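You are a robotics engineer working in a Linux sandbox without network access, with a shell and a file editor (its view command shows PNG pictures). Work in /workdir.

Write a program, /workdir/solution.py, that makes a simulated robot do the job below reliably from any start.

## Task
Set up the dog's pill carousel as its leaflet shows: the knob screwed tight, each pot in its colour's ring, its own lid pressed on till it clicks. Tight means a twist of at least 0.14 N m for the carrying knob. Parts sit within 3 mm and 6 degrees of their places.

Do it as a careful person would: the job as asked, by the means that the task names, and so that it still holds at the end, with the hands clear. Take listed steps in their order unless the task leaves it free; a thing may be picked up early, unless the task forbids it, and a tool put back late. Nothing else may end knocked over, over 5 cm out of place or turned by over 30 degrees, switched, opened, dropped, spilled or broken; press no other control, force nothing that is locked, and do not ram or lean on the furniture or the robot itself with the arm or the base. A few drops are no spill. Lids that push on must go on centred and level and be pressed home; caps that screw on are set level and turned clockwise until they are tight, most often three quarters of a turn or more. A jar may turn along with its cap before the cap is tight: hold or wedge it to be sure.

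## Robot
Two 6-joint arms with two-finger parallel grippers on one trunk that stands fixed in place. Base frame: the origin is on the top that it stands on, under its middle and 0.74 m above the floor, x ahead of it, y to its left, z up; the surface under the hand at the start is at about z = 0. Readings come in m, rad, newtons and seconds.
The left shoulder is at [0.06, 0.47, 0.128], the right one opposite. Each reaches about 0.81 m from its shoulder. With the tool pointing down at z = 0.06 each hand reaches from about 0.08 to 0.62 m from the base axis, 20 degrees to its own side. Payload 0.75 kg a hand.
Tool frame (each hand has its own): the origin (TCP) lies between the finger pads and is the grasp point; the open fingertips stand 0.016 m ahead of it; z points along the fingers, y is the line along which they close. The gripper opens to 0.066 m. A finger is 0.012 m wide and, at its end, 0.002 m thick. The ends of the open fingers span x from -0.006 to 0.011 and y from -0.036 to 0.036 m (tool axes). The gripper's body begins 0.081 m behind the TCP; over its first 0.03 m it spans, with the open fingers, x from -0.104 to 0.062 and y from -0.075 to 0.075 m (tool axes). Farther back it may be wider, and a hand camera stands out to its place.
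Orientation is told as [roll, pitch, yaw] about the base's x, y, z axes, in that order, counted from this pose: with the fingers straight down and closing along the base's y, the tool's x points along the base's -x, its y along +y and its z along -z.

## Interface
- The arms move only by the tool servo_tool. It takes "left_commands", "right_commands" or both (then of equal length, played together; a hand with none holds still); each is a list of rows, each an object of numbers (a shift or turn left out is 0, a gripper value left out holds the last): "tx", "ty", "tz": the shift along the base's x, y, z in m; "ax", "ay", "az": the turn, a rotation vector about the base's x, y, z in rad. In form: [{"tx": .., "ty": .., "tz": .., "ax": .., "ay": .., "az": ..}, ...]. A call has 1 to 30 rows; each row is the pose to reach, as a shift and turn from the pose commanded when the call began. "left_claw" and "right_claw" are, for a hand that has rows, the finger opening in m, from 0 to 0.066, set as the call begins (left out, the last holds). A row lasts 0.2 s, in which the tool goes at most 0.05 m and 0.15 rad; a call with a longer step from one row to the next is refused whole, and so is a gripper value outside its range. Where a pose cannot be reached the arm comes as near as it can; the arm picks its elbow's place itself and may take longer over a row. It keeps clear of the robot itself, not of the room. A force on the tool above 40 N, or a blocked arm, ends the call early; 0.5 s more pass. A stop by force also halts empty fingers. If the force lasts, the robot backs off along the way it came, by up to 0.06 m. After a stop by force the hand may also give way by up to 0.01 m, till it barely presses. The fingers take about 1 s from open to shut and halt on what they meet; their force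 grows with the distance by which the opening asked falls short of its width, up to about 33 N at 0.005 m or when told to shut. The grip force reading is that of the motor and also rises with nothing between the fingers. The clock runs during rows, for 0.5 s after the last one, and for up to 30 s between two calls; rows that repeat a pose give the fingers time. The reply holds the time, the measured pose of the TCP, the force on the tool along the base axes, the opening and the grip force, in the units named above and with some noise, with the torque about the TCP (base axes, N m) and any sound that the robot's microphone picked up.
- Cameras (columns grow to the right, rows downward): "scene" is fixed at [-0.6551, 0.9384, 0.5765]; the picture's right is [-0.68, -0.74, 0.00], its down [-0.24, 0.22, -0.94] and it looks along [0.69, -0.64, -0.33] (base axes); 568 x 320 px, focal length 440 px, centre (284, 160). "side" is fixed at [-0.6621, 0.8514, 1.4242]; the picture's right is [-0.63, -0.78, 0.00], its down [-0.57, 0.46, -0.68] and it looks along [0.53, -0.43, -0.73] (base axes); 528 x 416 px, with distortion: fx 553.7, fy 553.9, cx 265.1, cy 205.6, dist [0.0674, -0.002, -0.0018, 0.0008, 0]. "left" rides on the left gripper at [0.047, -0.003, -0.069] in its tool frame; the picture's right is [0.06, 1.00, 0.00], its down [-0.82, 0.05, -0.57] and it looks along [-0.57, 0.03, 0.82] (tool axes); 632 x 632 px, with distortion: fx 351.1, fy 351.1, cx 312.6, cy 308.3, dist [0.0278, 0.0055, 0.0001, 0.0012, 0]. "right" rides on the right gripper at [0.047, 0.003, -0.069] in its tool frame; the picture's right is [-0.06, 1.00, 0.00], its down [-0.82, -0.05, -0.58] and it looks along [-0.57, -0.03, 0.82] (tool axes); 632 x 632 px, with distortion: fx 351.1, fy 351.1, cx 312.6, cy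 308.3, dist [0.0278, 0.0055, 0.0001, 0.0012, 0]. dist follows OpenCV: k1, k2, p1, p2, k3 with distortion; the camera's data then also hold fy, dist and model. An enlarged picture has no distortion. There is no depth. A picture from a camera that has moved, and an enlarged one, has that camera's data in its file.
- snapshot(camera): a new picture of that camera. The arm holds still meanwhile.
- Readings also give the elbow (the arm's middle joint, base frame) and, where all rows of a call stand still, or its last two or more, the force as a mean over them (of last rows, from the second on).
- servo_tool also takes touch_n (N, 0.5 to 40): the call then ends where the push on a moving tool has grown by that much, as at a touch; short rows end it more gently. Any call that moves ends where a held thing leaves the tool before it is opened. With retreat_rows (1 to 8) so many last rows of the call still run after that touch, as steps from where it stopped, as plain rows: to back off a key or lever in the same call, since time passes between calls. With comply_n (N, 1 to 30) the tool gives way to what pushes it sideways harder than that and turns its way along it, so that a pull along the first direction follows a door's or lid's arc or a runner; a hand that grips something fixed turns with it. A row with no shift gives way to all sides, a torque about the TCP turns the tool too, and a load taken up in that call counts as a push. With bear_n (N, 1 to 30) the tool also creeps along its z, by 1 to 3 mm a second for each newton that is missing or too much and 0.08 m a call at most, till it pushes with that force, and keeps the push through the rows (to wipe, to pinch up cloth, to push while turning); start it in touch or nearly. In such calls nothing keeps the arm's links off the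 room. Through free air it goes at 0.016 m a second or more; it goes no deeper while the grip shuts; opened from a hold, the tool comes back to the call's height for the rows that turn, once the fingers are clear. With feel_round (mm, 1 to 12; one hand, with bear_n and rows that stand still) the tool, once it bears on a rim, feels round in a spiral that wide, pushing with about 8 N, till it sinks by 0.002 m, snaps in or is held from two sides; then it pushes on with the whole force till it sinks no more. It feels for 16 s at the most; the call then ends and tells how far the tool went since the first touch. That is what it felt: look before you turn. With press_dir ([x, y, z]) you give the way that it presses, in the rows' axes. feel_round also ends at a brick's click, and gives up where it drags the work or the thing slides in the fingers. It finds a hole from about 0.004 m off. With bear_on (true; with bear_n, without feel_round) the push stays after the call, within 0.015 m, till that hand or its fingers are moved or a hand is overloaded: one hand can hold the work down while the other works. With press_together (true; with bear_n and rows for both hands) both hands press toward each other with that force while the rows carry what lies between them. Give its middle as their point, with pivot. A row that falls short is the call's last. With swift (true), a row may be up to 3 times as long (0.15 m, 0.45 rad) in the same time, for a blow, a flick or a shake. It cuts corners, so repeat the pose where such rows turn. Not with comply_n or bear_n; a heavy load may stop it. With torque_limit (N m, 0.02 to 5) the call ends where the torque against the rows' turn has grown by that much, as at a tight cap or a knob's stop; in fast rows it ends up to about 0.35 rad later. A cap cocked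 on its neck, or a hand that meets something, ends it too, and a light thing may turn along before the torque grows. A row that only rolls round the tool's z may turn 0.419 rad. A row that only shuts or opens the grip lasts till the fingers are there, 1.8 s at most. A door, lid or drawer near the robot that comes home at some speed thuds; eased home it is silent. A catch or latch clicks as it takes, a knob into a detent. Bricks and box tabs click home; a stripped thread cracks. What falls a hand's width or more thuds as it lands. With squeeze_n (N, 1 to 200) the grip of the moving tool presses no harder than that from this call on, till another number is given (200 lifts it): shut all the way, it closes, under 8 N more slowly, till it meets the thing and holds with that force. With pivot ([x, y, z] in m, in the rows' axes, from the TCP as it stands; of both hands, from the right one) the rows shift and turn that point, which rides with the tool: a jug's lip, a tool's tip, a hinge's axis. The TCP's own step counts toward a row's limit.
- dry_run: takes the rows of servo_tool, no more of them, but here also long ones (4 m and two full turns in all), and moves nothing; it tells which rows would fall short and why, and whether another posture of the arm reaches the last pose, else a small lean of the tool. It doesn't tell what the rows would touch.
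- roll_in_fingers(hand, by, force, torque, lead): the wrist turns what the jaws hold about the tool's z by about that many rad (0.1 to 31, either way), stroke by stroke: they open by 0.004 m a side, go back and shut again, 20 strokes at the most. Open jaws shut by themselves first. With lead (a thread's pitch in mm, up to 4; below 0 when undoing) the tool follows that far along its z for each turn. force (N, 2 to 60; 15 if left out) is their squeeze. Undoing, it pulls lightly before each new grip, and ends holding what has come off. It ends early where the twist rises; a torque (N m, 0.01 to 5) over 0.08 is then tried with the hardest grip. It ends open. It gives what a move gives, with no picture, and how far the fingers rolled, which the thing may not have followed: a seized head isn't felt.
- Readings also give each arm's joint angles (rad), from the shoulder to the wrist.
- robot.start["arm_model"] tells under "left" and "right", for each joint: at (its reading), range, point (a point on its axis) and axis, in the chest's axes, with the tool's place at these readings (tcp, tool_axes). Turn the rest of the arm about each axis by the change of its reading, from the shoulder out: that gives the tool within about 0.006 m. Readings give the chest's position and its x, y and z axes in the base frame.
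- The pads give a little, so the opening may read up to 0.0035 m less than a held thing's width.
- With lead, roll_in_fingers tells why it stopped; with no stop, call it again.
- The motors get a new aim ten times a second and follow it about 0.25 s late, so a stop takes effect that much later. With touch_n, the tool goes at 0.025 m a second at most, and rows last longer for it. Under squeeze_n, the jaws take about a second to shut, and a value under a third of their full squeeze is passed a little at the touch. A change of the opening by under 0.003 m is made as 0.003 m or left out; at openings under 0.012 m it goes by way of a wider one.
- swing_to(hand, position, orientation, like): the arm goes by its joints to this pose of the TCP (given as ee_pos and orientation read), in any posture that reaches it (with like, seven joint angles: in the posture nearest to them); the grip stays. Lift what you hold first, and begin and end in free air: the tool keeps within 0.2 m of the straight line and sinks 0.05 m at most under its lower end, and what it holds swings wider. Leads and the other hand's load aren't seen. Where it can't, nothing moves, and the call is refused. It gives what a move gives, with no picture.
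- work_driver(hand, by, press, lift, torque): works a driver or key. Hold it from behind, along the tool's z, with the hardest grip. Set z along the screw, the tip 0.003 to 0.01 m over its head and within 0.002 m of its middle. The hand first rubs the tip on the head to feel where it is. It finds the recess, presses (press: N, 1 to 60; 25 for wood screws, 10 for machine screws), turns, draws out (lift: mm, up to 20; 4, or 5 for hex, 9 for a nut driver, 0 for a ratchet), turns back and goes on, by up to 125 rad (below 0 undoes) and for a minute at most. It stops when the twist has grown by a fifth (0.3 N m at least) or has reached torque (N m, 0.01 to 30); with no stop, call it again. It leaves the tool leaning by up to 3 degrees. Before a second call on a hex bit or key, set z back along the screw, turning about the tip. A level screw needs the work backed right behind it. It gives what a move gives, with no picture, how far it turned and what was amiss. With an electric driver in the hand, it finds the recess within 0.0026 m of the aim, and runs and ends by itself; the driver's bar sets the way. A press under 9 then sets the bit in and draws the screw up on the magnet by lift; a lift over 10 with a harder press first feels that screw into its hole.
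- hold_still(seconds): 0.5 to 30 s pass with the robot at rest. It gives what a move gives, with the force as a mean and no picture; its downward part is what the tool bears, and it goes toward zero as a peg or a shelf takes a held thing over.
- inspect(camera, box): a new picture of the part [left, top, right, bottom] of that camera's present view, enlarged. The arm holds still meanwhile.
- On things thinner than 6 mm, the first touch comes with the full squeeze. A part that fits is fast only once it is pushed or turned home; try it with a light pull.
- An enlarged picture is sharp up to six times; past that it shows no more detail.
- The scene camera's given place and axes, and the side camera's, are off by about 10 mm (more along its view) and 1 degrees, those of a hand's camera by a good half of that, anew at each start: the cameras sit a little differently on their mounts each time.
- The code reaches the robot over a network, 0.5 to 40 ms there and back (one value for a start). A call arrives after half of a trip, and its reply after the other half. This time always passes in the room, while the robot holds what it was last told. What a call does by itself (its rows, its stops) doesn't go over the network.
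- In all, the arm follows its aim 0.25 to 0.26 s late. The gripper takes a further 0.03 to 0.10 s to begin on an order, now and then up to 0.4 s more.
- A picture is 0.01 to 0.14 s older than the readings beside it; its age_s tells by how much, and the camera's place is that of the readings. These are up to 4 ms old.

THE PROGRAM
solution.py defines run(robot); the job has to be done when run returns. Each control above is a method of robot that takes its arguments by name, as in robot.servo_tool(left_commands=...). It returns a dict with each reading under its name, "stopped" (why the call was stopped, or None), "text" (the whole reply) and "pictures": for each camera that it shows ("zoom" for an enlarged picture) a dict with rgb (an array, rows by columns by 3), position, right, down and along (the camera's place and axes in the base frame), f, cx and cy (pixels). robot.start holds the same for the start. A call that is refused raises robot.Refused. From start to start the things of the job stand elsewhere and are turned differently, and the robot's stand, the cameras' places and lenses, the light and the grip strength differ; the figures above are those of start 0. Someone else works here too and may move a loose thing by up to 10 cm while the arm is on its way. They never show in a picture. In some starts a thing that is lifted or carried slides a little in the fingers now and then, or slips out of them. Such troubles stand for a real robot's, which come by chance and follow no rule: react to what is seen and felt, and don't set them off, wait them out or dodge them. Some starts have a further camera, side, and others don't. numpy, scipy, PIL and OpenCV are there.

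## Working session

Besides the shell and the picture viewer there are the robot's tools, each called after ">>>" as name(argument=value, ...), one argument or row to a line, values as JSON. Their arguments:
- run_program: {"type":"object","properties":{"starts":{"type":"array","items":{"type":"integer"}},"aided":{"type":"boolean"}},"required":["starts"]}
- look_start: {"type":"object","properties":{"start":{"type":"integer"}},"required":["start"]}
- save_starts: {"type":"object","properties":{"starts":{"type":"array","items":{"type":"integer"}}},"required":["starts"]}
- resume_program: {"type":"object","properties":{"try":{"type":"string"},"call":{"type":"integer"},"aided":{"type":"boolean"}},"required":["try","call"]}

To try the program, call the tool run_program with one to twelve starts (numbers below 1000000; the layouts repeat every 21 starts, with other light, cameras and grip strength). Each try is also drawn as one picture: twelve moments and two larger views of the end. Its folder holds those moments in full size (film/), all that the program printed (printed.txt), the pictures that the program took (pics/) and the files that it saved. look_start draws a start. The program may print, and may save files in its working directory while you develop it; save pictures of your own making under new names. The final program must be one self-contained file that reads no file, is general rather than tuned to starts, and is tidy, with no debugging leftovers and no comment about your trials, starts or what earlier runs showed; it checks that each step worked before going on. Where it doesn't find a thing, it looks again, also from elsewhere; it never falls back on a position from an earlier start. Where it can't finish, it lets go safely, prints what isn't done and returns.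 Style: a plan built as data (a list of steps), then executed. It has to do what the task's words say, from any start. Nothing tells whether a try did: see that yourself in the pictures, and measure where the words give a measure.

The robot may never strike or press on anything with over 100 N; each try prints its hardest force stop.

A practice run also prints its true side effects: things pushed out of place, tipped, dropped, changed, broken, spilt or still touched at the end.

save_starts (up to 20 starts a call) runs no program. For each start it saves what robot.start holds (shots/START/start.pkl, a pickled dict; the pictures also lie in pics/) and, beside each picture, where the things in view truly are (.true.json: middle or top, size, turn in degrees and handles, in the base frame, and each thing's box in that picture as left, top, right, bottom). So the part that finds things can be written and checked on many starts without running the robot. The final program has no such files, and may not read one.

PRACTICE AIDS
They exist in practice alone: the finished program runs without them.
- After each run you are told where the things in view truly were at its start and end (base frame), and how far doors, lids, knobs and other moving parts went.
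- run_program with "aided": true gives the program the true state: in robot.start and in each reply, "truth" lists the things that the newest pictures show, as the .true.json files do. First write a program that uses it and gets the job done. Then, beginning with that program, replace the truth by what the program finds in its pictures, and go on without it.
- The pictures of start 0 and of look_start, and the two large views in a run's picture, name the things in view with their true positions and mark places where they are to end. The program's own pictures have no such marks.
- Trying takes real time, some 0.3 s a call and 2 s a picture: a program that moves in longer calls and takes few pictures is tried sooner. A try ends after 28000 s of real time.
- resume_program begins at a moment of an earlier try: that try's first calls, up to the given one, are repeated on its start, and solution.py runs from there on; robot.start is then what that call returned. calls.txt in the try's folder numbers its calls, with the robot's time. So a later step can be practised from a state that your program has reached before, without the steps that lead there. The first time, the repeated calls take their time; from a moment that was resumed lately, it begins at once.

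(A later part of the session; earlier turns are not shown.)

```bash
cd /workdir; ls; ls src dev; wc -l src/*; ls runs | tail -15
```

```text
dev
pics
runs
shots
solution.py
src
src_bak_019
src_bak_027
src_bak_029
src_bak_033
src_bak_034
start0
dev:
__pycache__
a.txt
b.txt
bench0.py
bench1.py
bench2.py
build.py
c115.py
cache_a1fb8993.pkl
cases.pkl
coll.py
colstat.py
core.py
crop.py
crops.pkl
crops.py
crops2.py
dry1.py
dry2.py
dry3.py
dry4.py
dry5.py
dry6.py
dry7.py
dry8.py
e1.py
e2.py
e30.py
e31.py
e32.py
e33.py
ed.py
ends.pkl
ends.py
ends2.py
ends3.py
ends4.py
ends5.py
ends6.pkl
ends6.py
ends7.py
fitbase0.py
fl.py
flip.py
fr.py
fr2.py
hooks.py
hues.py
inject.py
ins.py
ins2.py
k115.py
k3.py
k4.py
keys.py
kin0.py
knob_state.pkl
lay2.py
lay3.py
layouts.png
layouts.py
leads.py
lib0.py
m24.txt
m39.txt
m_left.png
m_right.png
m_scene.png
m_side.png
mm.sh
mo
mock.py
model0.py
mont.py
o.png
ov.py
p2_old.py
parts0.py
pinkh.py
pinks.py
plansim.py
plot.py
poses0.pkl
poses0.py
pp.py
pr.py
ps1.txt
ps2.txt
recall.py
recall_after.txt
recall_before.txt
rolled.py
show.py
solution_034.py
stiff0.py
stiff1.py
t.png
t.py
t1.png
t1.py
t2.png
t2.py
t3.py
t4.py
testcal.py
top.txt
vis0.py
zoomp.py

src:
p1_head.py
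p2_vision.py
p3_arm.py
p4_bench.py
p5_job.py
p6_hands.py
p7_steps.py
  224 src/p1_head.py
  271 src/p2_vision.py
  338 src/p3_arm.py
  226 src/p4_bench.py
  209 src/p5_job.py
  277 src/p6_hands.py
  364 src/p7_steps.py
 1909 total
034_start122
034_start123
034_start124
035_start1
035_start10
035_start11
035_start13
035_start14
035_start15
035_start16
035_start17
035_start2
035_start4
035_start6
035_start9
```

```bash
cd /workdir; cat src/p1_head* ; cat dev/build.py; cat dev/inject.py; cat dev/mm.sh
```

```text
"""Set up a seven-day pill carousel: screw the knob on, seat the pots, press the lids on.

The arms are soft and their readings are off by several degrees, so each arm first calibrates
itself by looking at the carousel's base. Every later grasp and insertion is then steered by
fitting the outlines of the parts, which are all solids of revolution, to the hand camera's picture.
Units are metres, radians and newtons; poses are 4 x 4 matrices.
"""
from collections import namedtuple
from contextlib import suppress
from copy import copy, deepcopy
from dataclasses import dataclass, field
from itertools import chain

import cv2
import numpy as np
from scipy.optimize import least_squares
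from scipy.spatial.transform import Rotation


class Trouble(Exception):
    """A step did not go as planned."""


def cheapest(options):
    return min(options, key=lambda option: option.cost)


# ------------------------------------------------------------------------------ geometry

UP = np.array([0.0, 0.0, 1.0])
FINGERS_DOWN = np.diag([-1.0, 1.0, -1.0])
YAWS = np.arange(-np.pi, np.pi, np.pi / 18)
inv = np.linalg.inv
norm = np.linalg.norm


def turn(vector):
    return Rotation.from_rotvec(vector).as_matrix()


def turn_vector(matrix):
    return Rotation.from_matrix(matrix).as_rotvec()


def about(axis, angle):
    """Rotation matrices about the x (0), y (1) or z (2) axis, for any array of angles."""
    i, j = (axis + 1) % 3, (axis + 2) % 3
    matrix = np.zeros(np.shape(angle) + (3, 3))
    matrix[..., axis, axis] = 1
    matrix[..., i, i] = matrix[..., j, j] = np.cos(angle)
    matrix[..., j, i] = np.sin(angle)
    matrix[..., i, j] = -np.sin(angle)
    return matrix


def pose(position=(0, 0, 0), rotation=np.eye(3)):
    matrix = np.zeros(np.broadcast_shapes(np.shape(position)[:-1], np.shape(rotation)[:-2]) + (4, 4))
    matrix[..., :3, :3], matrix[..., :3, 3], matrix[..., 3, 3] = rotation, position, 1
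    return matrix


def twist(six):
    """The pose given by a shift and a rotation vector."""
    return pose(six[:3], turn(six[3:]))


def untwist(matrix):
    return np.concatenate([matrix[..., :3, 3], turn_vector(matrix[..., :3, :3])], -1)


def steps(start, goals):
    """The shifts and turns, along and about the base's axes, that lead from one pose to others."""
    return np.c_[goals[:, :3, 3] - start[:3, 3], turn_vector(goals[:, :3, :3] @ start[:3, :3].T)]


def placed(matrix, points):
    return points @ np.swapaxes(matrix[..., :3, :3], -1, -2) + matrix[..., None, :3, 3]


def raised(matrix, height):
    return pose(UP * height) @ matrix


def unit(vector):
    return vector / norm(vector)


def heading(vector):
    return np.arctan2(vector[1], vector[0])


def swing(start, end):
    """The shortest rotation that takes one unit vector to another."""
    return Rotation.align_vectors([end], [start])[0].as_matrix()


def tilt(matrix):
    """How far a pose's z axis is from pointing up."""
    return np.arccos(np.clip(matrix[2, 2], -1, 1))


def level(matrix):
    """The nearest pose that stands upright on the table."""
    return pose(matrix[:3, 3] * [1, 1, 0], about(2, heading(matrix[:3, 0])))


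def hand_axes(yaw, lean):
    """Tool axes with the fingers closing level; lean > 0 draws the tips back towards the camera's side."""
    return about(2, yaw) @ about(1, lean) @ FINGERS_DOWN


# ------------------------------------------------------------------------------ the parts

COLOURS = ("red", "orange", "yellow", "green", "blue", "purple", "pink")
# Each colour's range of hue, that range where the picture is overexposed, and its least saturation.
LOOKS = {"red": ((-12, 10), (-12, 10), 0.55), "orange": ((10, 35), (10, 50), 0.68), "yellow": ((37, 70), (50, 70), 0.5),
         "green": ((80, 170), (80, 170), 0.35), "blue": ((200, 243), (190, 243), 0.42),
         "purple": ((248, 300), (248, 292), 0.35), "pink": ((305, 356), (292, 356), 0.21)}

# A part is a list of convex pieces, each a profile of (height, radius) from its underside up.
BASE_RADIUS, BASE_TOP, RING_TOP, RING_CIRCLE, STUD_TOP = 0.106, 0.02, 0.032, 0.061, 0.032
DISC = [(0.0054, 0.1047), (0.0067, BASE_RADIUS), (0.0182, BASE_RADIUS), (BASE_TOP, 0.1042)]
RING = [(BASE_TOP, 0.0218), (RING_TOP, 0.0218)]
FLUTED_HEAD = [(0.0575, 0.0076), (0.0634, 0.0158), (0.076, 0.0158), (0.0788, 0.013)]
SHAPES = {
    "pot": [[(0, 0.0174), (0.0006, 0.018), (0.033, 0.018), (0.034, 0.017)]],
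    "lid": [[(0, 0.0212), (0.011, 0.0212), (0.0121, 0.0201)]],
    "knob": [[(0, 0.0178), (0.0096, 0.018), (0.0136, 0.014)], [(0.0136, 0.008), (0.0575, 0.008)], FLUTED_HEAD],
}
HEIGHT = {kind: pieces[-1][-1][0] for kind, pieces in SHAPES.items()}
RADIUS = {kind: max(r for piece in pieces for _, r in piece) for kind, pieces in SHAPES.items()}

Solid = namedtuple("Solid", "pose profile colour")


def ring_pose(colour):
    """Where a colour's ring is on the base; the days run clockwise."""
    angle = np.pi / 2 - COLOURS.index(colour) * 2 * np.pi / len(COLOURS)
    return pose([RING_CIRCLE * np.cos(angle), RING_CIRCLE * np.sin(angle), 0])


def base_solids(where=np.eye(4)):
    return [Solid(where, DISC, "white")] + [Solid(where @ ring_pose(c), RING, c) for c in COLOURS]


def part_solids(kind, colour, where=np.eye(4)):
    return [Solid(where, profile, colour) for profile in SHAPES[kind]]


def shifted(matrix, solids):
    return [solid._replace(pose=matrix @ solid.pose) for solid in solids]


def bounds(solid):
    """Bottom, top and radius of the cylinder that encloses a solid."""
    return solid.profile[0][0], solid.profile[-1][0], max(r for _, r in solid.profile)


def rim_points(profile, count):
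    angle = np.linspace(0, 2 * np.pi, count, endpoint=False)
    return np.vstack([np.c_[r * np.cos(angle), r * np.sin(angle), np.full(count, z)] for z, r in profile])


def distance_to(solid, points):
    """Signed distance of points from the cylinder that encloses a solid."""
    bottom, top, radius = bounds(solid)
    local = (points - solid.pose[:3, 3]) @ solid.pose[:3, :3]
    out = np.hypot(local[..., 0], local[..., 1]) - radius
    beyond = np.maximum(bottom - local[..., 2], local[..., 2] - top)
    return np.hypot(np.maximum(out, 0), np.maximum(beyond, 0)) + np.minimum(np.maximum(out, beyond), 0)


def hides(solid, eye, points):
    """Which points lie behind or inside a solid's cylinder, as seen from the eye."""
    bottom, top, radius = bounds(solid)
    start = (eye - solid.pose[:3, 3]) @ solid.pose[:3, :3]
    ray = (points - eye) @ solid.pose[:3, :3] + 1e-12
    a, b = (ray[:, :2] ** 2).sum(1), ray[:, :2] @ start[:2]
    root = np.sqrt(np.maximum(b * b - a * (start[:2] @ start[:2] - radius ** 2), 0))
    ends = (np.array([[bottom], [top]]) - start[2]) / ray[:, 2]
    enter = np.maximum(np.maximum((-b - root) / a, ends.min(0)), 0)
    leave = np.minimum(np.minimum((-b + root) / a, ends.max(0)), 0.995)
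    return enter < leave


# ------------------------------------------------------------------------------ the hand

OPEN = 0.066
TIP = np.array([0.0025, 0.0, 0.016])
# A finger's sections in the tool frame: z, least x, greatest x, thickness.
FINGER = [(0.016, -0.006, 0.011, 0.003), (-0.03, -0.014, 0.019, 0.02), (-0.081, -0.022, 0.027, 0.028)]
# Boxes in the tool frame: the gripper's body, the bracket behind it, the camera and the wrist.
HAND_BOXES = [((-0.035, -0.075, -0.111), (0.04, 0.075, -0.081)), ((-0.13, -0.025, -0.15), (-0.035, 0.025, -0.092)),
              ((0.035, -0.02, -0.111), (0.062, 0.02, -0.069)), ((-0.04, -0.04, -0.22), (0.04, 0.04, -0.111))]


def finger_points(opening, side, depths, margins=0.0):
    """Points on one finger (side is +1 or -1) at these depths in the tool frame, with a margin at each."""
    z, *sizes = np.array(FINGER[::-1]).T
    low, high, thick = (np.interp(depths, z, size) + way * margins for size, way in zip(sizes, (-1, 1, 1)))
    return np.array([(x, side * (opening / 2 + y), depth) for depth, a, b, c in zip(depths, low, high, thick)
                     for x, y in [(a, 0), (b, 0), (a, c / 2), (b, c / 2), *((x, c) for x in np.linspace(a, b, 4))]])


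def box_points(low, high):
    axes = [np.linspace(a, b, 2 + int((b - a) / 0.028)) for a, b in zip(low, high)]
    points = np.stack(np.meshgrid(*axes), -1).reshape(-1, 3)
    return points[(np.isclose(points, low) | np.isclose(points, high)).any(1)]


BODY_POINTS = np.vstack([box_points(*box) for box in HAND_BOXES])


def both_fingers(opening):
    """Points on both fingers, with a margin that grows from the tips up."""
    up = np.array([0, 0.008, 0.016, 0.026, 0.036, 0.046, 0.056, 0.066, 0.078])
    margins = np.minimum(0.06 * up + 1.6 * up ** 2, 0.008)
    return np.vstack([finger_points(opening, side, TIP[2] - up, margins) for side in (1, -1)])


def lowest(tools, points):
    """The height of the lowest of these points of the hand, at each tool pose."""
    return placed(tools, points)[..., 2].min(-1)

"""build.py [final]: concatenate src into solution.py; the dev build keeps the log lines"""
import glob,re,sys,ast
final='final' in sys.argv
text='\n\n\n'.join(open(f).read().strip('\n') for f in sorted(glob.glob('/workdir/src/p*.py')))+'\n'
if final:
    text=''.join(l for l in text.splitlines(True) if not re.search(r'(^|\W)log\(',l))
else:
    text+='\n\n'+open('/workdir/dev/hooks.py').read()
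if 'inject' in sys.argv: text+='\n\n'+open('/workdir/dev/inject.py').read()
ast.parse(text)
open('/workdir/solution.py','w').write(text)
print(len(text.splitlines()),'lines; longest',max(map(len,text.splitlines())))
# dev only: let the load go in mid-carry, to exercise the recovery
import zlib as _zlib
_play, _dropped, _rng = Arm.play, {}, []
_CHANCE, _MOST = dict(knob=0.7, pot=0.15, lid=0.3), dict(knob=1, pot=1, lid=2)
def _faulty(self, commands):
    if not _rng: _rng.append(np.random.default_rng(_zlib.crc32(self.robot.start['pictures']['left']['rgb'].tobytes())))
    g, p = _rng[0], self.load
    far = norm((self.forward(np.asarray(commands)[-1]) - self.forward(self.command))[:2, 3]) > 0.06
    if p is not None and far and len(commands) > 5 and self.holding and _dropped.get(p.kind, 0) < _MOST[p.kind] and g.random() < _CHANCE[p.kind]:
        _dropped[p.kind] = _dropped.get(p.kind, 0) + 1
        k = int(g.integers(1, len(commands) - 1))
        _play(self, commands[:k])
        log('>>> drop', p, (self.pose @ self.in_hand)[:3, 3].round(3), (self.pose @ self.in_hand)[:3, 2].round(2))
        self.servo(list(commands[k:k + 1]) * 3, **{self.side + '_claw': min(self.width + 0.008, OPEN)})
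        self.servo(list(commands[k:k + 1]) * 3, **{self.side + '_claw': 0.0})
        commands = commands[k:]
    _play(self, commands)
Arm.play = _faulty
#!/bin/bash
# mm.sh rate seed starts...
r=$1; s=$2; shift 2
printf '%s\n' "$@" | xargs -P2 -I{} sh -c "OMP_NUM_THREADS=1 timeout 900 python mock.py {} $r $s > mo/m{}_$s.txt 2>&1"
for n in "$@"; do echo "== $n"; grep -E "TROUBLE|RESULT|Error|>>>|Not done" mo/m${n}_$s.txt | cut -c1-170 | head -${H:-30}; done
```

```bash
cd /workdir; python dev/build.py; cd dev; (H=30 ./mm.sh 0.1 1 2 10 12 14 > mo/summary1.txt 2>&1 &) ; cd ..; cat src/p2_vision.py
```

```text
1946 lines; longest 342
# ------------------------------------------------------------------------------ seeing

Fit = namedtuple("Fit", "pose information support count")


class View:
    """A hand camera's picture, sorted by colour, with the pose from which it was taken."""

    def __init__(self, picture):
        self.focal = np.array([picture["f"], picture.get("fy", picture["f"])], float)
        self.centre = np.array([picture["cx"], picture["cy"]], float)
        self.distortion = np.array(picture.get("dist", np.zeros(5)), float)
        self.image = cv2.GaussianBlur(picture["rgb"].astype(np.float32) / 255, (0, 0), 0.7)
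        self.pose = camera_pose(picture)
        self.fingers = self.explained = np.zeros(self.image.shape[:2], np.uint8)
        hue, saturation, value = cv2.split(cv2.cvtColor(self.image, cv2.COLOR_RGB2HSV))
        masks = {colour: tint(colour, hue, saturation, value) > LOOKS[colour][2] for colour in COLOURS}
        masks["table"] = (hue > 12) & (hue < 38) & (saturation > 0.3) & ~masks["orange"]
        masks["white"] = (saturation < 0.25) & (value > 0.3)
        masks["grey"] = (saturation < 0.3) & (value > 0.06)
        self.value = value
        self.masks = {name: mask.astype(np.uint8) for name, mask in masks.items()}

    def distort(self, local):
        """Pixels of points that are given in the camera's own frame."""
        depth = np.maximum(local[..., 2], 1e-3)
        x, y = np.clip(local[..., 0] / depth, -9, 9), np.clip(local[..., 1] / depth, -9, 9)
        k1, k2, p1, p2, k3 = self.distortion
        r2 = np.minimum(x * x + y * y, 3)
        gain = 1 + r2 * (k1 + r2 * (k2 + r2 * k3))
        bent = np.stack([x * gain + 2 * p1 * x * y + p2 * (r2 + 2 * x * x),
                         y * gain + p1 * (r2 + 2 * y * y) + 2 * p2 * x * y], -1)
        return bent * self.focal + self.centre

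    def local(self, points):
        return (points - self.pose[:3, 3]) @ self.pose[:3, :3]

    def pixels(self, points):
        return self.distort(self.local(points))

    def on_plane(self, pixels, height):
        """Where the rays through the pixels meet the level plane at that height."""
        matrix = np.array([[self.focal[0], 0, self.centre[0]], [0, self.focal[1], self.centre[1]], [0, 0, 1]])
        flat = cv2.undistortPoints(np.reshape(pixels, (-1, 1, 2)).astype(float), matrix, self.distortion)[:, 0]
        rays = np.c_[flat, np.ones(len(flat))] @ self.pose[:3, :3].T
        return self.pose[:3, 3] + rays * ((height - self.pose[2, 3]) / np.minimum(rays[:, 2:], -1e-3))

    @staticmethod
    def sample(image, pixels, outside=0):
        pixels = np.asarray(pixels, np.float32)
        flat = pixels if pixels.ndim == 3 else pixels[None]
        smooth = cv2.INTER_NEAREST if image.dtype == np.uint8 else cv2.INTER_LINEAR
        values = cv2.remap(image, flat, None, smooth, borderMode=cv2.BORDER_CONSTANT, borderValue=(outside,) * 3)
        return values if pixels.ndim == 3 else values[0]

    def shows(self, points):
        """Which points are within the picture and not behind a finger."""
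        return self.sample(self.fingers, self.pixels(points), outside=1) == 0

    def shadow(self, clouds, margin=0):
        """A mask of the convex hulls of these clouds of points."""
        mask = np.zeros(self.image.shape[:2], np.uint8)
        for cloud in clouds:
            local = self.local(cloud)
            local = local[local[:, 2] > 0.004]
            if len(local) > 2:
                cv2.fillConvexPoly(mask, cv2.convexHull(self.distort(local).round().astype(np.int32)), 1)
        return cv2.dilate(mask, round_kernel(margin)) if margin else mask

    def silhouette(self, solids, margin=0):
        return self.shadow([placed(s.pose, rim_points(s.profile, 32)) for s in solids], margin)

    def outline(self, solid):
        """Points along a solid's outline, with their outward normals in the picture."""
        points = placed(solid.pose, rim_points(solid.profile, 120))
        local = self.local(points)
        ahead = local[:, 2] > 0.01
        if ahead.sum() < 30:
            return np.zeros((0, 3)), np.zeros((0, 2))
        points, flat = points[ahead], local[ahead, :2] / local[ahead, 2:] * self.focal
        hull = cv2.convexHull(flat.astype(np.float32), returnPoints=False)[:, 0]
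        hull = np.r_[hull, hull[0]]
        length = np.r_[0, np.cumsum(norm(np.diff(flat[hull], axis=0), axis=1))]
        count = int(np.clip(length[-1] / 3, 24, 600))
        along = (np.arange(count) + 0.5) * length[-1] / count
        k = np.searchsorted(length, along) - 1
        share = ((along - length[k]) / (length[k + 1] - length[k]))[:, None]
        first, second = points[hull[k]], points[hull[k + 1]]
        tangent = self.pixels(second) - self.pixels(first)
        normal = np.c_[tangent[:, 1], -tangent[:, 0]] / np.maximum(norm(tangent, axis=1), 1e-9)[:, None]
        return first * (1 - share) + second * share, normal

    def edges(self, pixels, normals, colour, reach):
        """Along each normal, the nearest edge that has this colour on its inner side only."""
        paces = np.arange(-reach - 4, reach + 4.01, 0.5)
        lines = pixels[:, None] + normals[:, None] * paces[None, :, None]
        shade = self.sample(self.image, lines)
        slope = np.pad(norm(shade[:, 2:] - shade[:, :-2], axis=2), ((0, 0), (1, 1)))
        hidden = self.sample(self.fingers, lines, outside=1)
        i = np.arange(8, len(paces) - 8)
        good = slope[:, i] >= np.maximum.reduce([slope[:, i + k] for k in range(-4, 5)])
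        good &= (slope[:, i] > 0.025) & (hidden[:, i - 4] + hidden[:, i + 6] == 0)
        if colour in COLOURS:
            strength = tint(colour, *cv2.split(cv2.cvtColor(shade, cv2.COLOR_RGB2HSV)))
            inner = np.maximum(strength[:, i - 3], strength[:, i - 5])
            outer = np.minimum(strength[:, i + 4], strength[:, i + 7])
            least = LOOKS[colour][2]
            good &= (inner > np.maximum(0.6 * least, outer + 0.08)) & ((outer < least) | (reach < 4))
        else:
            inner = self.sample(self.masks[colour], lines)
            outer = self.sample(self.masks["table"], lines) if colour == "white" else 1 - inner
            differs = outer[:, i + 4] + outer[:, i + 6] == 2
            if colour == "grey":
                differs |= shade[:, i + 4, 1] > 1.3 * shade[:, i - 4, 1]
            good &= (inner[:, i - 3] + inner[:, i - 5] > 0) & differs
        rows = np.arange(len(pixels))
        best = np.where(good, np.abs(paces[i]), np.inf).argmin(1)
        before, peak, after = (slope[rows, i[best] + k] for k in (-1, 0, 1))
        offset = paces[i[best]] + 0.25 * (before - after) / np.minimum(before - 2 * peak + after, -1e-9)
        return pixels + normals * offset[:, None], good[rows, best]

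    def match(self, solids, others, reach):
        """Pair the visible outline points of the solids with edges.

        Returns the points, their normals, the edges, how many pixels off they may be, each one's share
        in the verdict (a long outline does not outvote the short ones), and how many points were visible.
        """
        pairs = [(np.zeros((0, 3)), np.zeros((0, 2)), np.zeros((0, 2)), np.zeros(0), np.zeros(0))]
        count, votes = 0, 1e-9
        for solid in solids:
            points, normals = self.outline(solid)
            if not len(points):
                continue
            pixels = self.pixels(points)
            seen = self.sample(self.fingers, pixels + 3 * normals, outside=1) == 0
            behind = points + (points - self.pose[:3, 3]) * 2
            for other in solids + others:
                if other is not solid and other.profile != DISC:
                    alike = other.colour == solid.colour
                    seen &= ~hides(other, self.pose[:3, 3], behind if alike else points)
            if seen.any():
                rough = 0.0007 if solid.profile == FLUTED_HEAD else 0.00025
                leeway = max(1, rough * self.focal[0] / norm(points.mean(0) - self.pose[:3, 3]))
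                edge, found = self.edges(pixels[seen], normals[seen], solid.colour, round(reach + leeway - 1))
                vote = min(1, 50 / seen.sum())
                pairs.append((points[seen][found], normals[seen][found], edge[found],
                              np.full(found.sum(), leeway), np.full(found.sum(), vote)))
                count, votes = count + seen.sum(), votes + vote * seen.sum()
        points, normals, edges, leeway, shares = (np.concatenate(column) for column in zip(*pairs))
        return points, normals, edges, leeway, shares / votes, count

    def fit(self, solids, guess, doubt, search, others=()):
        """Move a body (solids in its own frame) from the guess until its outline lies on the picture's edges.

        doubt holds the guess's standard deviations along and about the body's axes, search is how far
        away (m) edges are first looked for, and others are known solids that may hide the body.
        """
        where, weight = guess, np.asarray(doubt, float) ** -2
        first = np.clip(search * self.focal[0] / norm(self.local(guess[:3, 3])), 2, 60)
        reaches = [first] + [r for r in (40, 27, 18, 12, 8, 5, 3) if r <= first] + [2, 2]
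        for reach in reaches:
            points, normals, edges, leeway, shares, count = self.match(shifted(where, solids), list(others), reach)
            if len(points) < 6:
                return Fit(guess, np.zeros((6, 6)), 0.0, count)
            points, scale = placed(inv(where), points), np.maximum(leeway / 2, reach / 4)
            for _ in range(5):
                local = self.local(placed(where, points))
                miss = ((self.distort(local) - edges) * normals).sum(1)
                pull = normals * self.focal
                pull = np.c_[pull, -(pull * local[:, :2]).sum(1) / local[:, 2]] / local[:, 2:]
                pull = pull @ self.pose[:3, :3].T @ where[:3, :3]
                jacobian = np.c_[pull, np.cross(points, pull)]
                weighted = jacobian.T / (4 * (scale ** 2 + miss ** 2))
                information = weighted @ jacobian
                slope = weighted @ miss + weight * untwist(inv(guess) @ where)
                where = where @ twist(-np.linalg.solve(information + np.diag(weight), slope))
        return Fit(where, information, shares[np.abs(miss) < leeway].sum(), count)

    def brightness(self, face, radius, others):
        """Brightness at the visible points of a circle on a face."""
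        points = placed(face, rim_points([(0, radius)], 36))
        hidden = [hides(other, self.pose[:3, 3], points) for other in others]
        return self.sample(self.value, self.pixels(points))[~np.any([~self.shows(points), *hidden], 0)]

    def strokes(self, face):
        """The contrast of thin lines, such as letters, in the middle of a face; a shadow's edge has none."""
        grid = np.stack(np.meshgrid(*[np.linspace(-0.009, 0.009, 19)] * 2, [0.0]), -1)[:, :, 0]
        grey = self.sample(self.image, self.pixels(placed(face, grid))).mean(2)
        filled, cleared = (cv2.morphologyEx(grey, way, np.ones((5, 5))) for way in (cv2.MORPH_CLOSE, cv2.MORPH_OPEN))
        return (filled - cleared).mean()

    def blobs(self, colour, ignore):
        """Filled outlines of the patches of a colour, leaving out what lies in the mask."""
        mask = cv2.morphologyEx(self.masks[colour] & (1 - (ignore | self.fingers)), cv2.MORPH_CLOSE, round_kernel(2))
        mask = cv2.morphologyEx(mask, cv2.MORPH_OPEN, round_kernel(1))
        for contour in cv2.findContours(mask, cv2.RETR_EXTERNAL, cv2.CHAIN_APPROX_SIMPLE)[0]:
            hull = cv2.convexHull(contour)
            if cv2.contourArea(contour) > 100:
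                yield cv2.drawContours(np.zeros_like(mask), [contour], 0, 1, -1)
            if 100 < cv2.contourArea(contour) < 0.8 * cv2.contourArea(hull):
                yield cv2.drawContours(np.zeros_like(mask), [hull], 0, 1, -1)

    def amid_table(self, blob):
        """Whether table shows round a patch, as it does not round the leaflet's drawings."""
        around = (cv2.dilate(blob, round_kernel(9)) > cv2.dilate(blob, round_kernel(3))) & (self.fingers == 0)
        return self.masks["table"][around].sum() >= 0.3 * around.sum()

    def search_knob(self, floor, ignore):
        """The poses on a floor at which a lying knob best matches dark grey that has something else on both sides."""
        cell, half = 0.003, 18
        xs, ys = (self.pose[axis, 3] + np.arange(-0.4, 0.4, cell) for axis in (0, 1))
        spots = np.stack(np.meshgrid(xs, ys, [floor + RADIUS["knob"]]), -1)[:, :, 0]
        dark = self.sample((self.masks["grey"] > (ignore | self.fingers)) * (1 - self.value), self.pixels(spots))
        cells = np.stack(np.meshgrid(*[np.arange(-half, half + 1) * cell] * 2), -1)
        heights, radii = np.vstack(SHAPES["knob"]).T
        yaws, scores = YAWS[:len(YAWS) // 2], []
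        for yaw in yaws:
            along, across = np.moveaxis(cells @ about(2, yaw)[:2, :2], -1, 0)
            beyond = np.abs(across) - np.interp(np.abs(along) + HEIGHT["knob"] / 2, heights, radii, right=np.nan)
            zones = [beyond < 0] + [(np.abs(beyond - 0.008) < 0.004) & (side * across > 0) for side in (1, -1)]
            inside, *flanks = (cv2.filter2D(dark, -1, zone / zone.sum()) for zone in zones)
            scores.append(inside - np.maximum(*flanks))
        best, way = np.max(scores, 0), np.argmax(scores, 0)
        for _ in range(3):
            _, score, _, (j, i) = cv2.minMaxLoc(best)
            if score > 0.2:
                yield from (raised(lying("knob", spots[i, j], yaws[way[i, j]] + flip), floor) for flip in (0, np.pi))
            cv2.circle(best, (j, i), half, 0, -1)

    def search_base(self):
        """The level pose at which the pattern of seven coloured rings best matches the picture."""
        cell, pad = 0.004, 16
        xs, ys = np.arange(-0.1, 0.7, cell), np.arange(-0.5, 0.5, cell)
        pixels = self.pixels(np.stack(np.meshgrid(xs, ys, [(BASE_TOP + RING_TOP) / 2]), -1)[:, :, 0])
        spot, disc = (round_kernel(round(r / cell)).astype(np.float32) for r in (0.024, BASE_RADIUS))
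        band = round_kernel(round(0.14 / cell)).astype(np.float32) - np.pad(disc, round(0.14 / cell) - len(disc) // 2)

        def share(name, kernel):
            return cv2.filter2D(self.sample(self.masks[name], pixels).astype(np.float32), -1, kernel / kernel.sum())

        maps = {colour: np.pad(np.minimum(share(colour, spot), 0.45), pad) for colour in COLOURS}
        on_table = np.minimum(share("table", band) / 0.3, 1) * (share("table", disc) < 0.25)
        best = (-1, None)
        for yaw in np.arange(0, 2 * np.pi, 0.07):
            score = 0
            for colour, found in maps.items():
                j, i = pad + np.round(about(2, yaw) @ ring_pose(colour)[:3, 3] / cell).astype(int)[:2]
                score = score + found[i:i + len(ys), j:j + len(xs)]
            score = score * on_table
            i, j = np.unravel_index(score.argmax(), score.shape)
            if score[i, j] > best[0]:
                best = (score[i, j], pose([xs[j], ys[i], 0], about(2, yaw)))
        return best[1] if best[0] > 0.8 else None


def tint(colour, hue, saturation, value):
    """How strongly pixels show a colour, allowing for the way in which overexposure shifts and bleaches it."""
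    glare = np.clip((value - 0.92) / 0.06, 0, 1)
    low, high = (usual + glare * (bright - usual) for usual, bright in zip(*LOOKS[colour][:2]))
    return (saturation + glare * np.minimum(saturation, 0.15)) * ((hue - low) % 360 < high - low) * (value > 0.06)


def round_kernel(radius):
    return cv2.getStructuringElement(cv2.MORPH_ELLIPSE, (2 * radius + 1, 2 * radius + 1))


def camera_pose(picture):
    axes = np.c_[picture["right"], picture["down"], picture["along"]]
    return pose(picture["position"], Rotation.from_matrix(axes).as_matrix())
```

```bash
cd /workdir; cat src/p3_arm.py
```

```text
# ------------------------------------------------------------------------------ the arms

ROW_KEYS = ("tx", "ty", "tz", "ax", "ay", "az")
MOST_ROWS = 30
MOST_BIAS = 0.05
FRICTION = np.array([0.003, 0.01, 0.006, 0.001, 0.001, 0.002])
FINEST = np.array([0.0008, 0.0008, 0.001, 0.002, 0.002, 0.004])
# Joint ranges used in planning, and the angles that no path may pass.
# Shoulder and elbow are counted from the stretched, upright arm.
JOINT_LOW = np.array([-2.9, -1.2, 0.22, -2.2, 0.25, -2.95])
JOINT_HIGH = np.array([2.9, 1.38, 2.82, 2.2, 2.14, 2.95])
JOINT_END = np.array([3.0, 1.4, 2.88, 3.0, 2.165, 3.0])
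JOINT_STIFFNESS = np.array([430, 430, 150, 55, 55, 25])
# An arm's errors: six joint offsets, the camera's shift and turn on its mount, three sag factors.
ERROR_MEAN = np.r_[np.zeros(12), 0.005, 0.005, 0.004]
ERROR_DOUBT = np.r_[0.025, 0.012, 0.015, 0.04, 0.04, 0.04,
                    0.004, 0.004, 0.008, 0.008, 0.008, 0.008,
                    0.008, 0.004, 0.003]


class Arm:
    """One arm. Poses and joint angles are true ones, corrected for the arm's errors, unless called read."""

    def __init__(self, robot, side):
        self.robot, self.side, self.reply = robot, side, robot.start
        model = robot.start["arm_model"][side]
        shoulder, elbow, wrist = (np.array(model["point"][k]) for k in (1, 3, 5))
        self.shoulder = shoulder + robot.start["chest position"]
        self.lengths = norm(elbow - shoulder), norm(wrist - elbow), norm(model["tcp"] - wrist)
        self.inward = -np.sign(self.shoulder[1])
        self.guard = Solid(pose(self.shoulder * [1, 1, 0] + [0.004, 0, 0]), [(-0.1, 0.111), (0.08, 0.111)], None)
        self.mount = inv(self.read_pose()) @ camera_pose(robot.start["pictures"][side])
        self.errors = ERROR_MEAN.copy()
        self.calibrated = False
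        self.opening = OPEN
        self.load = self.in_hand = self.span = None
        self.heard = ""
        self.command, self.adrift = self.read_q, True
        # A joint rests off its command by a bias, give or take a band for its friction in the way it last went.
        self.bias, self.band, self.way = np.zeros(6), FRICTION, np.zeros(6)

    # ---- kinematics

    @staticmethod
    def links(q):
        """Axes of the upper arm, forearm, wrist and tool; the z axis of each points along it."""
        upper = about(2, q[..., 0]) @ about(1, q[..., 1])
        fore = upper @ about(1, q[..., 2])
        wrist = fore @ about(2, q[..., 3]) @ about(1, q[..., 4])
        return upper, fore, wrist, wrist @ about(2, q[..., 5])

    def forward(self, q):
        upper, fore, _, tool = self.links(q)
        reach = sum(link[..., 2] * size for link, size in zip((upper, fore, tool), self.lengths))
        return pose(self.shoulder + reach, tool)

    def inverse(self, tool):
        """Joint angles for tool poses, with the elbow up; a pose too far away gives a stretched elbow."""
        upper, fore, hand = self.lengths
        wrist = tool[..., :3, 3] - tool[..., :3, 2] * hand - self.shoulder
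        waist = np.arctan2(wrist[..., 1], wrist[..., 0])
        elbow = np.arccos(np.clip(((wrist ** 2).sum(-1) - upper ** 2 - fore ** 2) / (2 * upper * fore), -1, 0.985))
        shoulder = (np.arctan2(np.hypot(wrist[..., 0], wrist[..., 1]), wrist[..., 2])
                    - np.arctan2(fore * np.sin(elbow), upper + fore * np.cos(elbow)))
        rest = np.swapaxes(about(2, waist) @ about(1, shoulder + elbow), -1, -2) @ tool[..., :3, :3]
        return np.stack([waist, shoulder, elbow, np.arctan2(rest[..., 1, 2], rest[..., 0, 2]),
                         np.arccos(np.clip(rest[..., 2, 2], -1, 1)), np.arctan2(rest[..., 2, 1], -rest[..., 2, 0])], -1)

    def reaches(self, tool):
        q = self.inverse(tool) - self.errors[:6]
        return ((q > JOINT_LOW) & (q < JOINT_HIGH)).all(-1)

    def guard_gap(self, tools, points):
        """How far these points of the hand stay from the zone round the arm's foot that the robot will not enter."""
        return distance_to(self.guard, placed(self.forward(self.inverse(tools) - self.errors[:6]), points)).min(-1)

    def correction(self, q, errors):
        """What has to be added to joint readings: their offsets and the sag under the arm's weight."""
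        upper, fore, wrist, tool = self.links(q)
        hand = np.cross(tool[..., 2], -UP)
        sag = np.zeros(q.shape)
        sag[..., 2] = errors[12] * ((np.cross(fore[..., 2], -UP) + 0.2 * hand) * upper[..., 1]).sum(-1)
        sag[..., 3] = errors[13] * (hand * fore[..., 2]).sum(-1)
        sag[..., 4] = errors[14] * (hand * wrist[..., 1]).sum(-1)
        return errors[:6] + sag

    def lead(self, q, way=0):
        """How far commands have to lead the joints: for the arm's weight, and for friction in the way they go."""
        forearm = np.sin(q[..., 1] + q[..., 2])
        lever = self.lengths[0] * np.sin(q[..., 1]) + self.lengths[1] * forearm
        lead = np.zeros(q.shape) + self.band * way
        lead[..., 1] = (2.5 * lead[..., 1] - 0.044) * lever
        lead[..., 2] -= 0.011 * forearm
        return lead + self.bias

    def true_camera(self, read_q, errors):
        return self.forward(read_q + self.correction(read_q, errors)) @ self.mount @ twist(errors[6:12])

    def read_pose(self):
        rotation = Rotation.from_euler("xyz", self.reply[f"{self.side}_orientation"]).as_matrix()
        return pose(self.reply[f"{self.side}_ee_pos"], rotation @ FINGERS_DOWN)

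    @property
    def read_q(self):
        return self.inverse(self.read_pose())

    @property
    def q(self):
        return self.read_q + self.correction(self.read_q, self.errors)

    @property
    def poise(self):
        """The command that would hold the arm where it is, with no push."""
        return self.read_q + self.lead(self.read_q)

    @property
    def pose(self):
        return self.forward(self.q)

    @property
    def camera(self):
        """The camera's pose in the tool frame."""
        return self.mount @ twist(self.errors[6:12])

    @property
    def width(self):
        return self.reply[f"{self.side}_grip_width"]

    @property
    def holding(self):
        return self.load is not None and self.width > self.span - 0.007

    @property
    def torque(self):
        """The twist about the upright that the hand meets."""
        return self.reply[f"{self.side}_moment"][2]

    def tips_at(self, point):
        """The tool pose, turned as it is now, that has the fingertips at a point."""
        return pose(point, self.pose[:3, :3]) @ pose(-TIP)

    # ---- looking

    def look(self):
        """A picture from this hand, with the fingers masked; view.tool is the tool's pose at that moment."""
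        view = View(self.robot.snapshot(camera=self.side)["pictures"][self.side])
        view.read_q = self.inverse(view.pose @ inv(self.mount))
        view.pose = self.true_camera(view.read_q, self.errors)
        view.tool = view.pose @ inv(self.camera)
        if self.load:
            self.load.pose = view.tool @ self.in_hand
        depths = np.linspace(FINGER[0][0], FINGER[-1][0], 12)
        fingers = [placed(view.tool, finger_points(self.width, side, depths)) for side in (1, -1)]
        view.fingers = view.shadow(fingers, 4 if self.calibrated else 12)
        log('  pic', _dump(None, self.side))
        return view

    # ---- moving

    def note(self, reply):
        self.reply = reply
        self.heard += f" {reply.get('heard', '')}"

    def servo(self, commands, **options):
        """Play a list of joint commands in one call. Returns why it ended early, or None."""
        rows = steps(self.forward(self.command), self.forward(np.asarray(commands)))
        options[f"{self.side}_commands"] = [dict(zip(ROW_KEYS, map(float, row))) for row in rows]
        self.note(self.robot.servo_tool(**options))
        stopped = self.reply["stopped"] or next((why for key, why in self.reply.items() if "out of reach" in key), None)
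        self.command = commands[-1]
        if stopped or "bear_n" in options:
            self.command, self.adrift = self.poise, True
        if self.reply.get('heard') or stopped: log('  !!', self.side, self.reply['clock'], self.reply.get('heard'), str(stopped)[:110], self.read_q.round(2))
        return stopped

    def spaced(self, path, step):
        """Evenly spaced joint positions along a path, at most step (m) and three times that (rad) apart."""
        fine = np.vstack([np.linspace(a, b, 8, endpoint=False) for a, b in zip(path, path[1:])] + [path[-1:]])
        tools = self.forward(fine)
        moves = untwist(inv(tools[:-1]) @ tools[1:])
        length = np.r_[0, np.cumsum(np.maximum(norm(moves[:, :3], axis=1), norm(moves[:, 3:], axis=1) / 3) + 1e-9)]
        marks = np.linspace(0, length[-1], int(np.ceil(length[-1] / step)) + 1)
        return np.stack([np.interp(marks, length, joint) for joint in fine.T], -1)

    def follow(self, path, step=0.032, free=True):
        """Go through true joint positions, leading each joint by its friction in the way it has to go.

        A move that ends in free air shows how far the joints fall short, and the leads are adjusted by that.
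        """
        self.anchor()
        path = np.clip(path - self.correction(path, self.errors), -JOINT_END, JOINT_END)
        path = self.spaced(np.vstack([self.read_q, path]), step)
        ways, last, way = [], path[0], np.zeros(6)
        for q in path[1:]:
            moving = np.abs(q - last) > FINEST
            way, last = np.where(moving, np.sign(q - last), way), np.where(moving, q, last)
            ways.append(way)
        commands = path[1:] + self.lead(path[1:], np.array(ways))
        self.play(np.vstack([commands, commands[-1:]]))
        if free:
            short = path[-1] - self.read_q
            turned = (way * self.way < 0) & (np.abs(path[-1] - path[0]).max() < 0.05)
            self.band = np.clip(self.band + turned * np.clip(0.2 * (way * short - 0.001), -0.002, 0.001), 0, 0.015)
            unexplained = self.command - self.read_q - self.lead(path[-1], way)
            self.bias = np.clip(self.bias + 0.75 * unexplained, -MOST_BIAS, MOST_BIAS)
            if np.abs(self.bias).max() > 0.025: log('  bias', self.bias.round(3))
        self.way = np.where(way != 0, way, self.way)

    def play(self, commands):
        """Send joint commands in as many calls as they need, with no row longer than is allowed."""
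        rows = [self.command]
        for command in commands:
            rows.extend(self.spaced(np.array([rows[-1], command]), 0.045)[1:])
        for first in range(1, len(rows), MOST_ROWS):
            stopped = self.servo(rows[first:first + MOST_ROWS])
            if stopped:
                raise Trouble(f"the {self.side} arm was stopped: {stopped}")

    def anchor(self):
        """After a stop the robot's command is not known, so command the present pose outright."""
        if self.adrift:
            command = self.poise
            goal = self.forward(command)
            angles = Rotation.from_matrix(goal[:3, :3] @ FINGERS_DOWN).as_euler("xyz")
            with suppress(self.robot.Refused):
                self.note(self.robot.swing_to(hand=self.side, like=self.reply[f"{self.side}_joint angles"],
                                              position=goal[:3, 3].tolist(), orientation=angles.tolist()))
                self.command, self.adrift = command, False
            log('  anchor', self.adrift, self.reply.get('stopped'), ((self.poise - command) * 1000).round(1))

    def miss(self, goal):
        """How far the fingertips are from where they are to be; height counts less, a turn with a lever of 5 cm."""
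        error = steps(goal @ pose(TIP), (self.pose @ pose(TIP))[None])[0]
        return max(norm(error[:3] * [1, 1, 0.5]), 0.05 * norm(error[3:5]))

    def settle(self, goal, within, tries=6):
        """Correct the tool's pose in free air until it is that near the goal.

        It always arrives from above, so that friction acts alike each time and the joints are free to go on down.
        """
        for _ in range(tries):
            if self.miss(goal) < within and self.way[1] > 0:
                return
            self.follow(self.inverse(np.array([raised(goal, 0.018), goal])), 0.006)
            log('    settle', ((self.pose - goal)[:3, 3] * 1000).round(1), round(self.miss(goal) * 1000, 1))

    def slide(self, goal, step=0.01, free=True):
        """Move the tool along a straight line."""
        start = self.pose
        shift, rotation = goal[:3, 3] - start[:3, 3], turn_vector(goal[:3, :3] @ start[:3, :3].T)
        shares = np.linspace(0, 1, 3 + int(norm(shift) / 0.01 + norm(rotation) / 0.05))[1:, None]
        tools = pose(start[:3, 3] + shares * shift, turn(shares * rotation) @ start[:3, :3])
        self.follow(self.inverse(tools), step, free)

    def press(self, force):
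        """Bear straight down on what the tool touches, by leading each joint for the torque that it lacks."""
        felt = np.r_[self.reply[f"{self.side}_contact_force"], self.reply[f"{self.side}_moment"]]
        levers = steps(self.forward(self.read_q), self.forward(self.read_q + 1e-5 * np.eye(6))) / 1e-5
        change = levers @ (felt - [0, 0, force, 0, 0, 0]) / JOINT_STIFFNESS
        self.play(self.command + np.outer([0.5, 1, 1], change))

    def sink(self, force):
        """Bear down until the tool goes no deeper."""
        for _ in range(6):
            before = self.pose[2, 3]
            self.press(force)
            if before - self.pose[2, 3] < 0.0006:
                return

    def feel_in(self):
        """Feel round on a rim until the held thing drops in."""
        self.servo([self.command] * 4, bear_n=12, feel_round=4, press_dir=[0, 0, -1])

    def lower_to_touch(self):
        """Creep down until something is met."""
        self.servo([self.command] * 15, bear_n=5, press_dir=[0, 0, -1])

    def relax(self):
        """Stop pushing, but stay in touch."""
        self.anchor()
        self.play([self.inverse(raised(self.forward(self.poise), -0.0007))] * 2)

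    def claw(self, opening, **options):
        """Set the fingers' opening, with the arm at rest, and wait until they are there."""
        if abs(opening - self.opening) > 0.001:
            self.opening = float(opening)
            self.servo([self.command] * 4, **{f"{self.side}_claw": self.opening}, **options)

    def grip(self, span):
        """Shut the fingers; tells whether they met something of that width."""
        self.claw(0, squeeze_n=200)
        self.span = span
        return abs(self.width - span + 0.0015) < 0.004


Solution = namedtuple("Solution", "cost errors base breaks misfit")


def solve_errors(arm, sightings):
    """The arm's errors that best explain its sightings of the base, each (read joints, base as seen, weights).

    The base may have been moved between two sightings, so breaks in the series are tried as well.
    """
    joints, seen, weights = (np.array(column) for column in zip(*sightings))

    def solve(breaks, errors):
        period = np.searchsorted(sorted(breaks), np.arange(len(seen)), side="right")
        found = arm.true_camera(joints, errors) @ seen
        rough = np.array([found[period == k][0] for k in range(len(breaks) + 1)])
        start = np.r_[errors, np.c_[rough[:, :2, 3], np.arctan2(rough[:, 1, 0], rough[:, 0, 0])].ravel()]

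        def bases(x):
            flat = x[len(errors):].reshape(-1, 3)
            return pose(flat * [1, 1, 0], about(2, flat[:, 2]))

        def misfit(x):
            gaps = untwist(inv(arm.true_camera(joints, x[:len(errors)]) @ seen) @ bases(x)[period])
            return np.r_[(weights @ gaps[..., None]).ravel(), (x[:len(errors)] - ERROR_MEAN) / ERROR_DOUBT]

        fit = least_squares(misfit, start, x_scale=0.01, loss="soft_l1", f_scale=2, max_nfev=30)
        cost = fit.cost + 15 * len(breaks)
        return Solution(cost, fit.x[:len(errors)], bases(fit.x)[-1], breaks, np.mean(fit.fun ** 2))

    best = solve([], arm.errors)
    while best.misfit > 3 and len(best.breaks) < min(2, len(seen) - 1):
        other = cheapest(solve(best.breaks + [k], ERROR_MEAN) for k in range(1, len(seen)) if k not in best.breaks)
        if other.cost >= best.cost:
            break
        best = other
    return best


def sighting(view, fit):
    """What solve_errors needs to know about one fit of the base."""
    spread = inv(fit.information + np.eye(6)) + np.diag([2e-4] * 3 + [1e-3] * 3) ** 2
    return view.read_q, inv(view.pose) @ fit.pose, np.linalg.cholesky(inv(spread)).T
```

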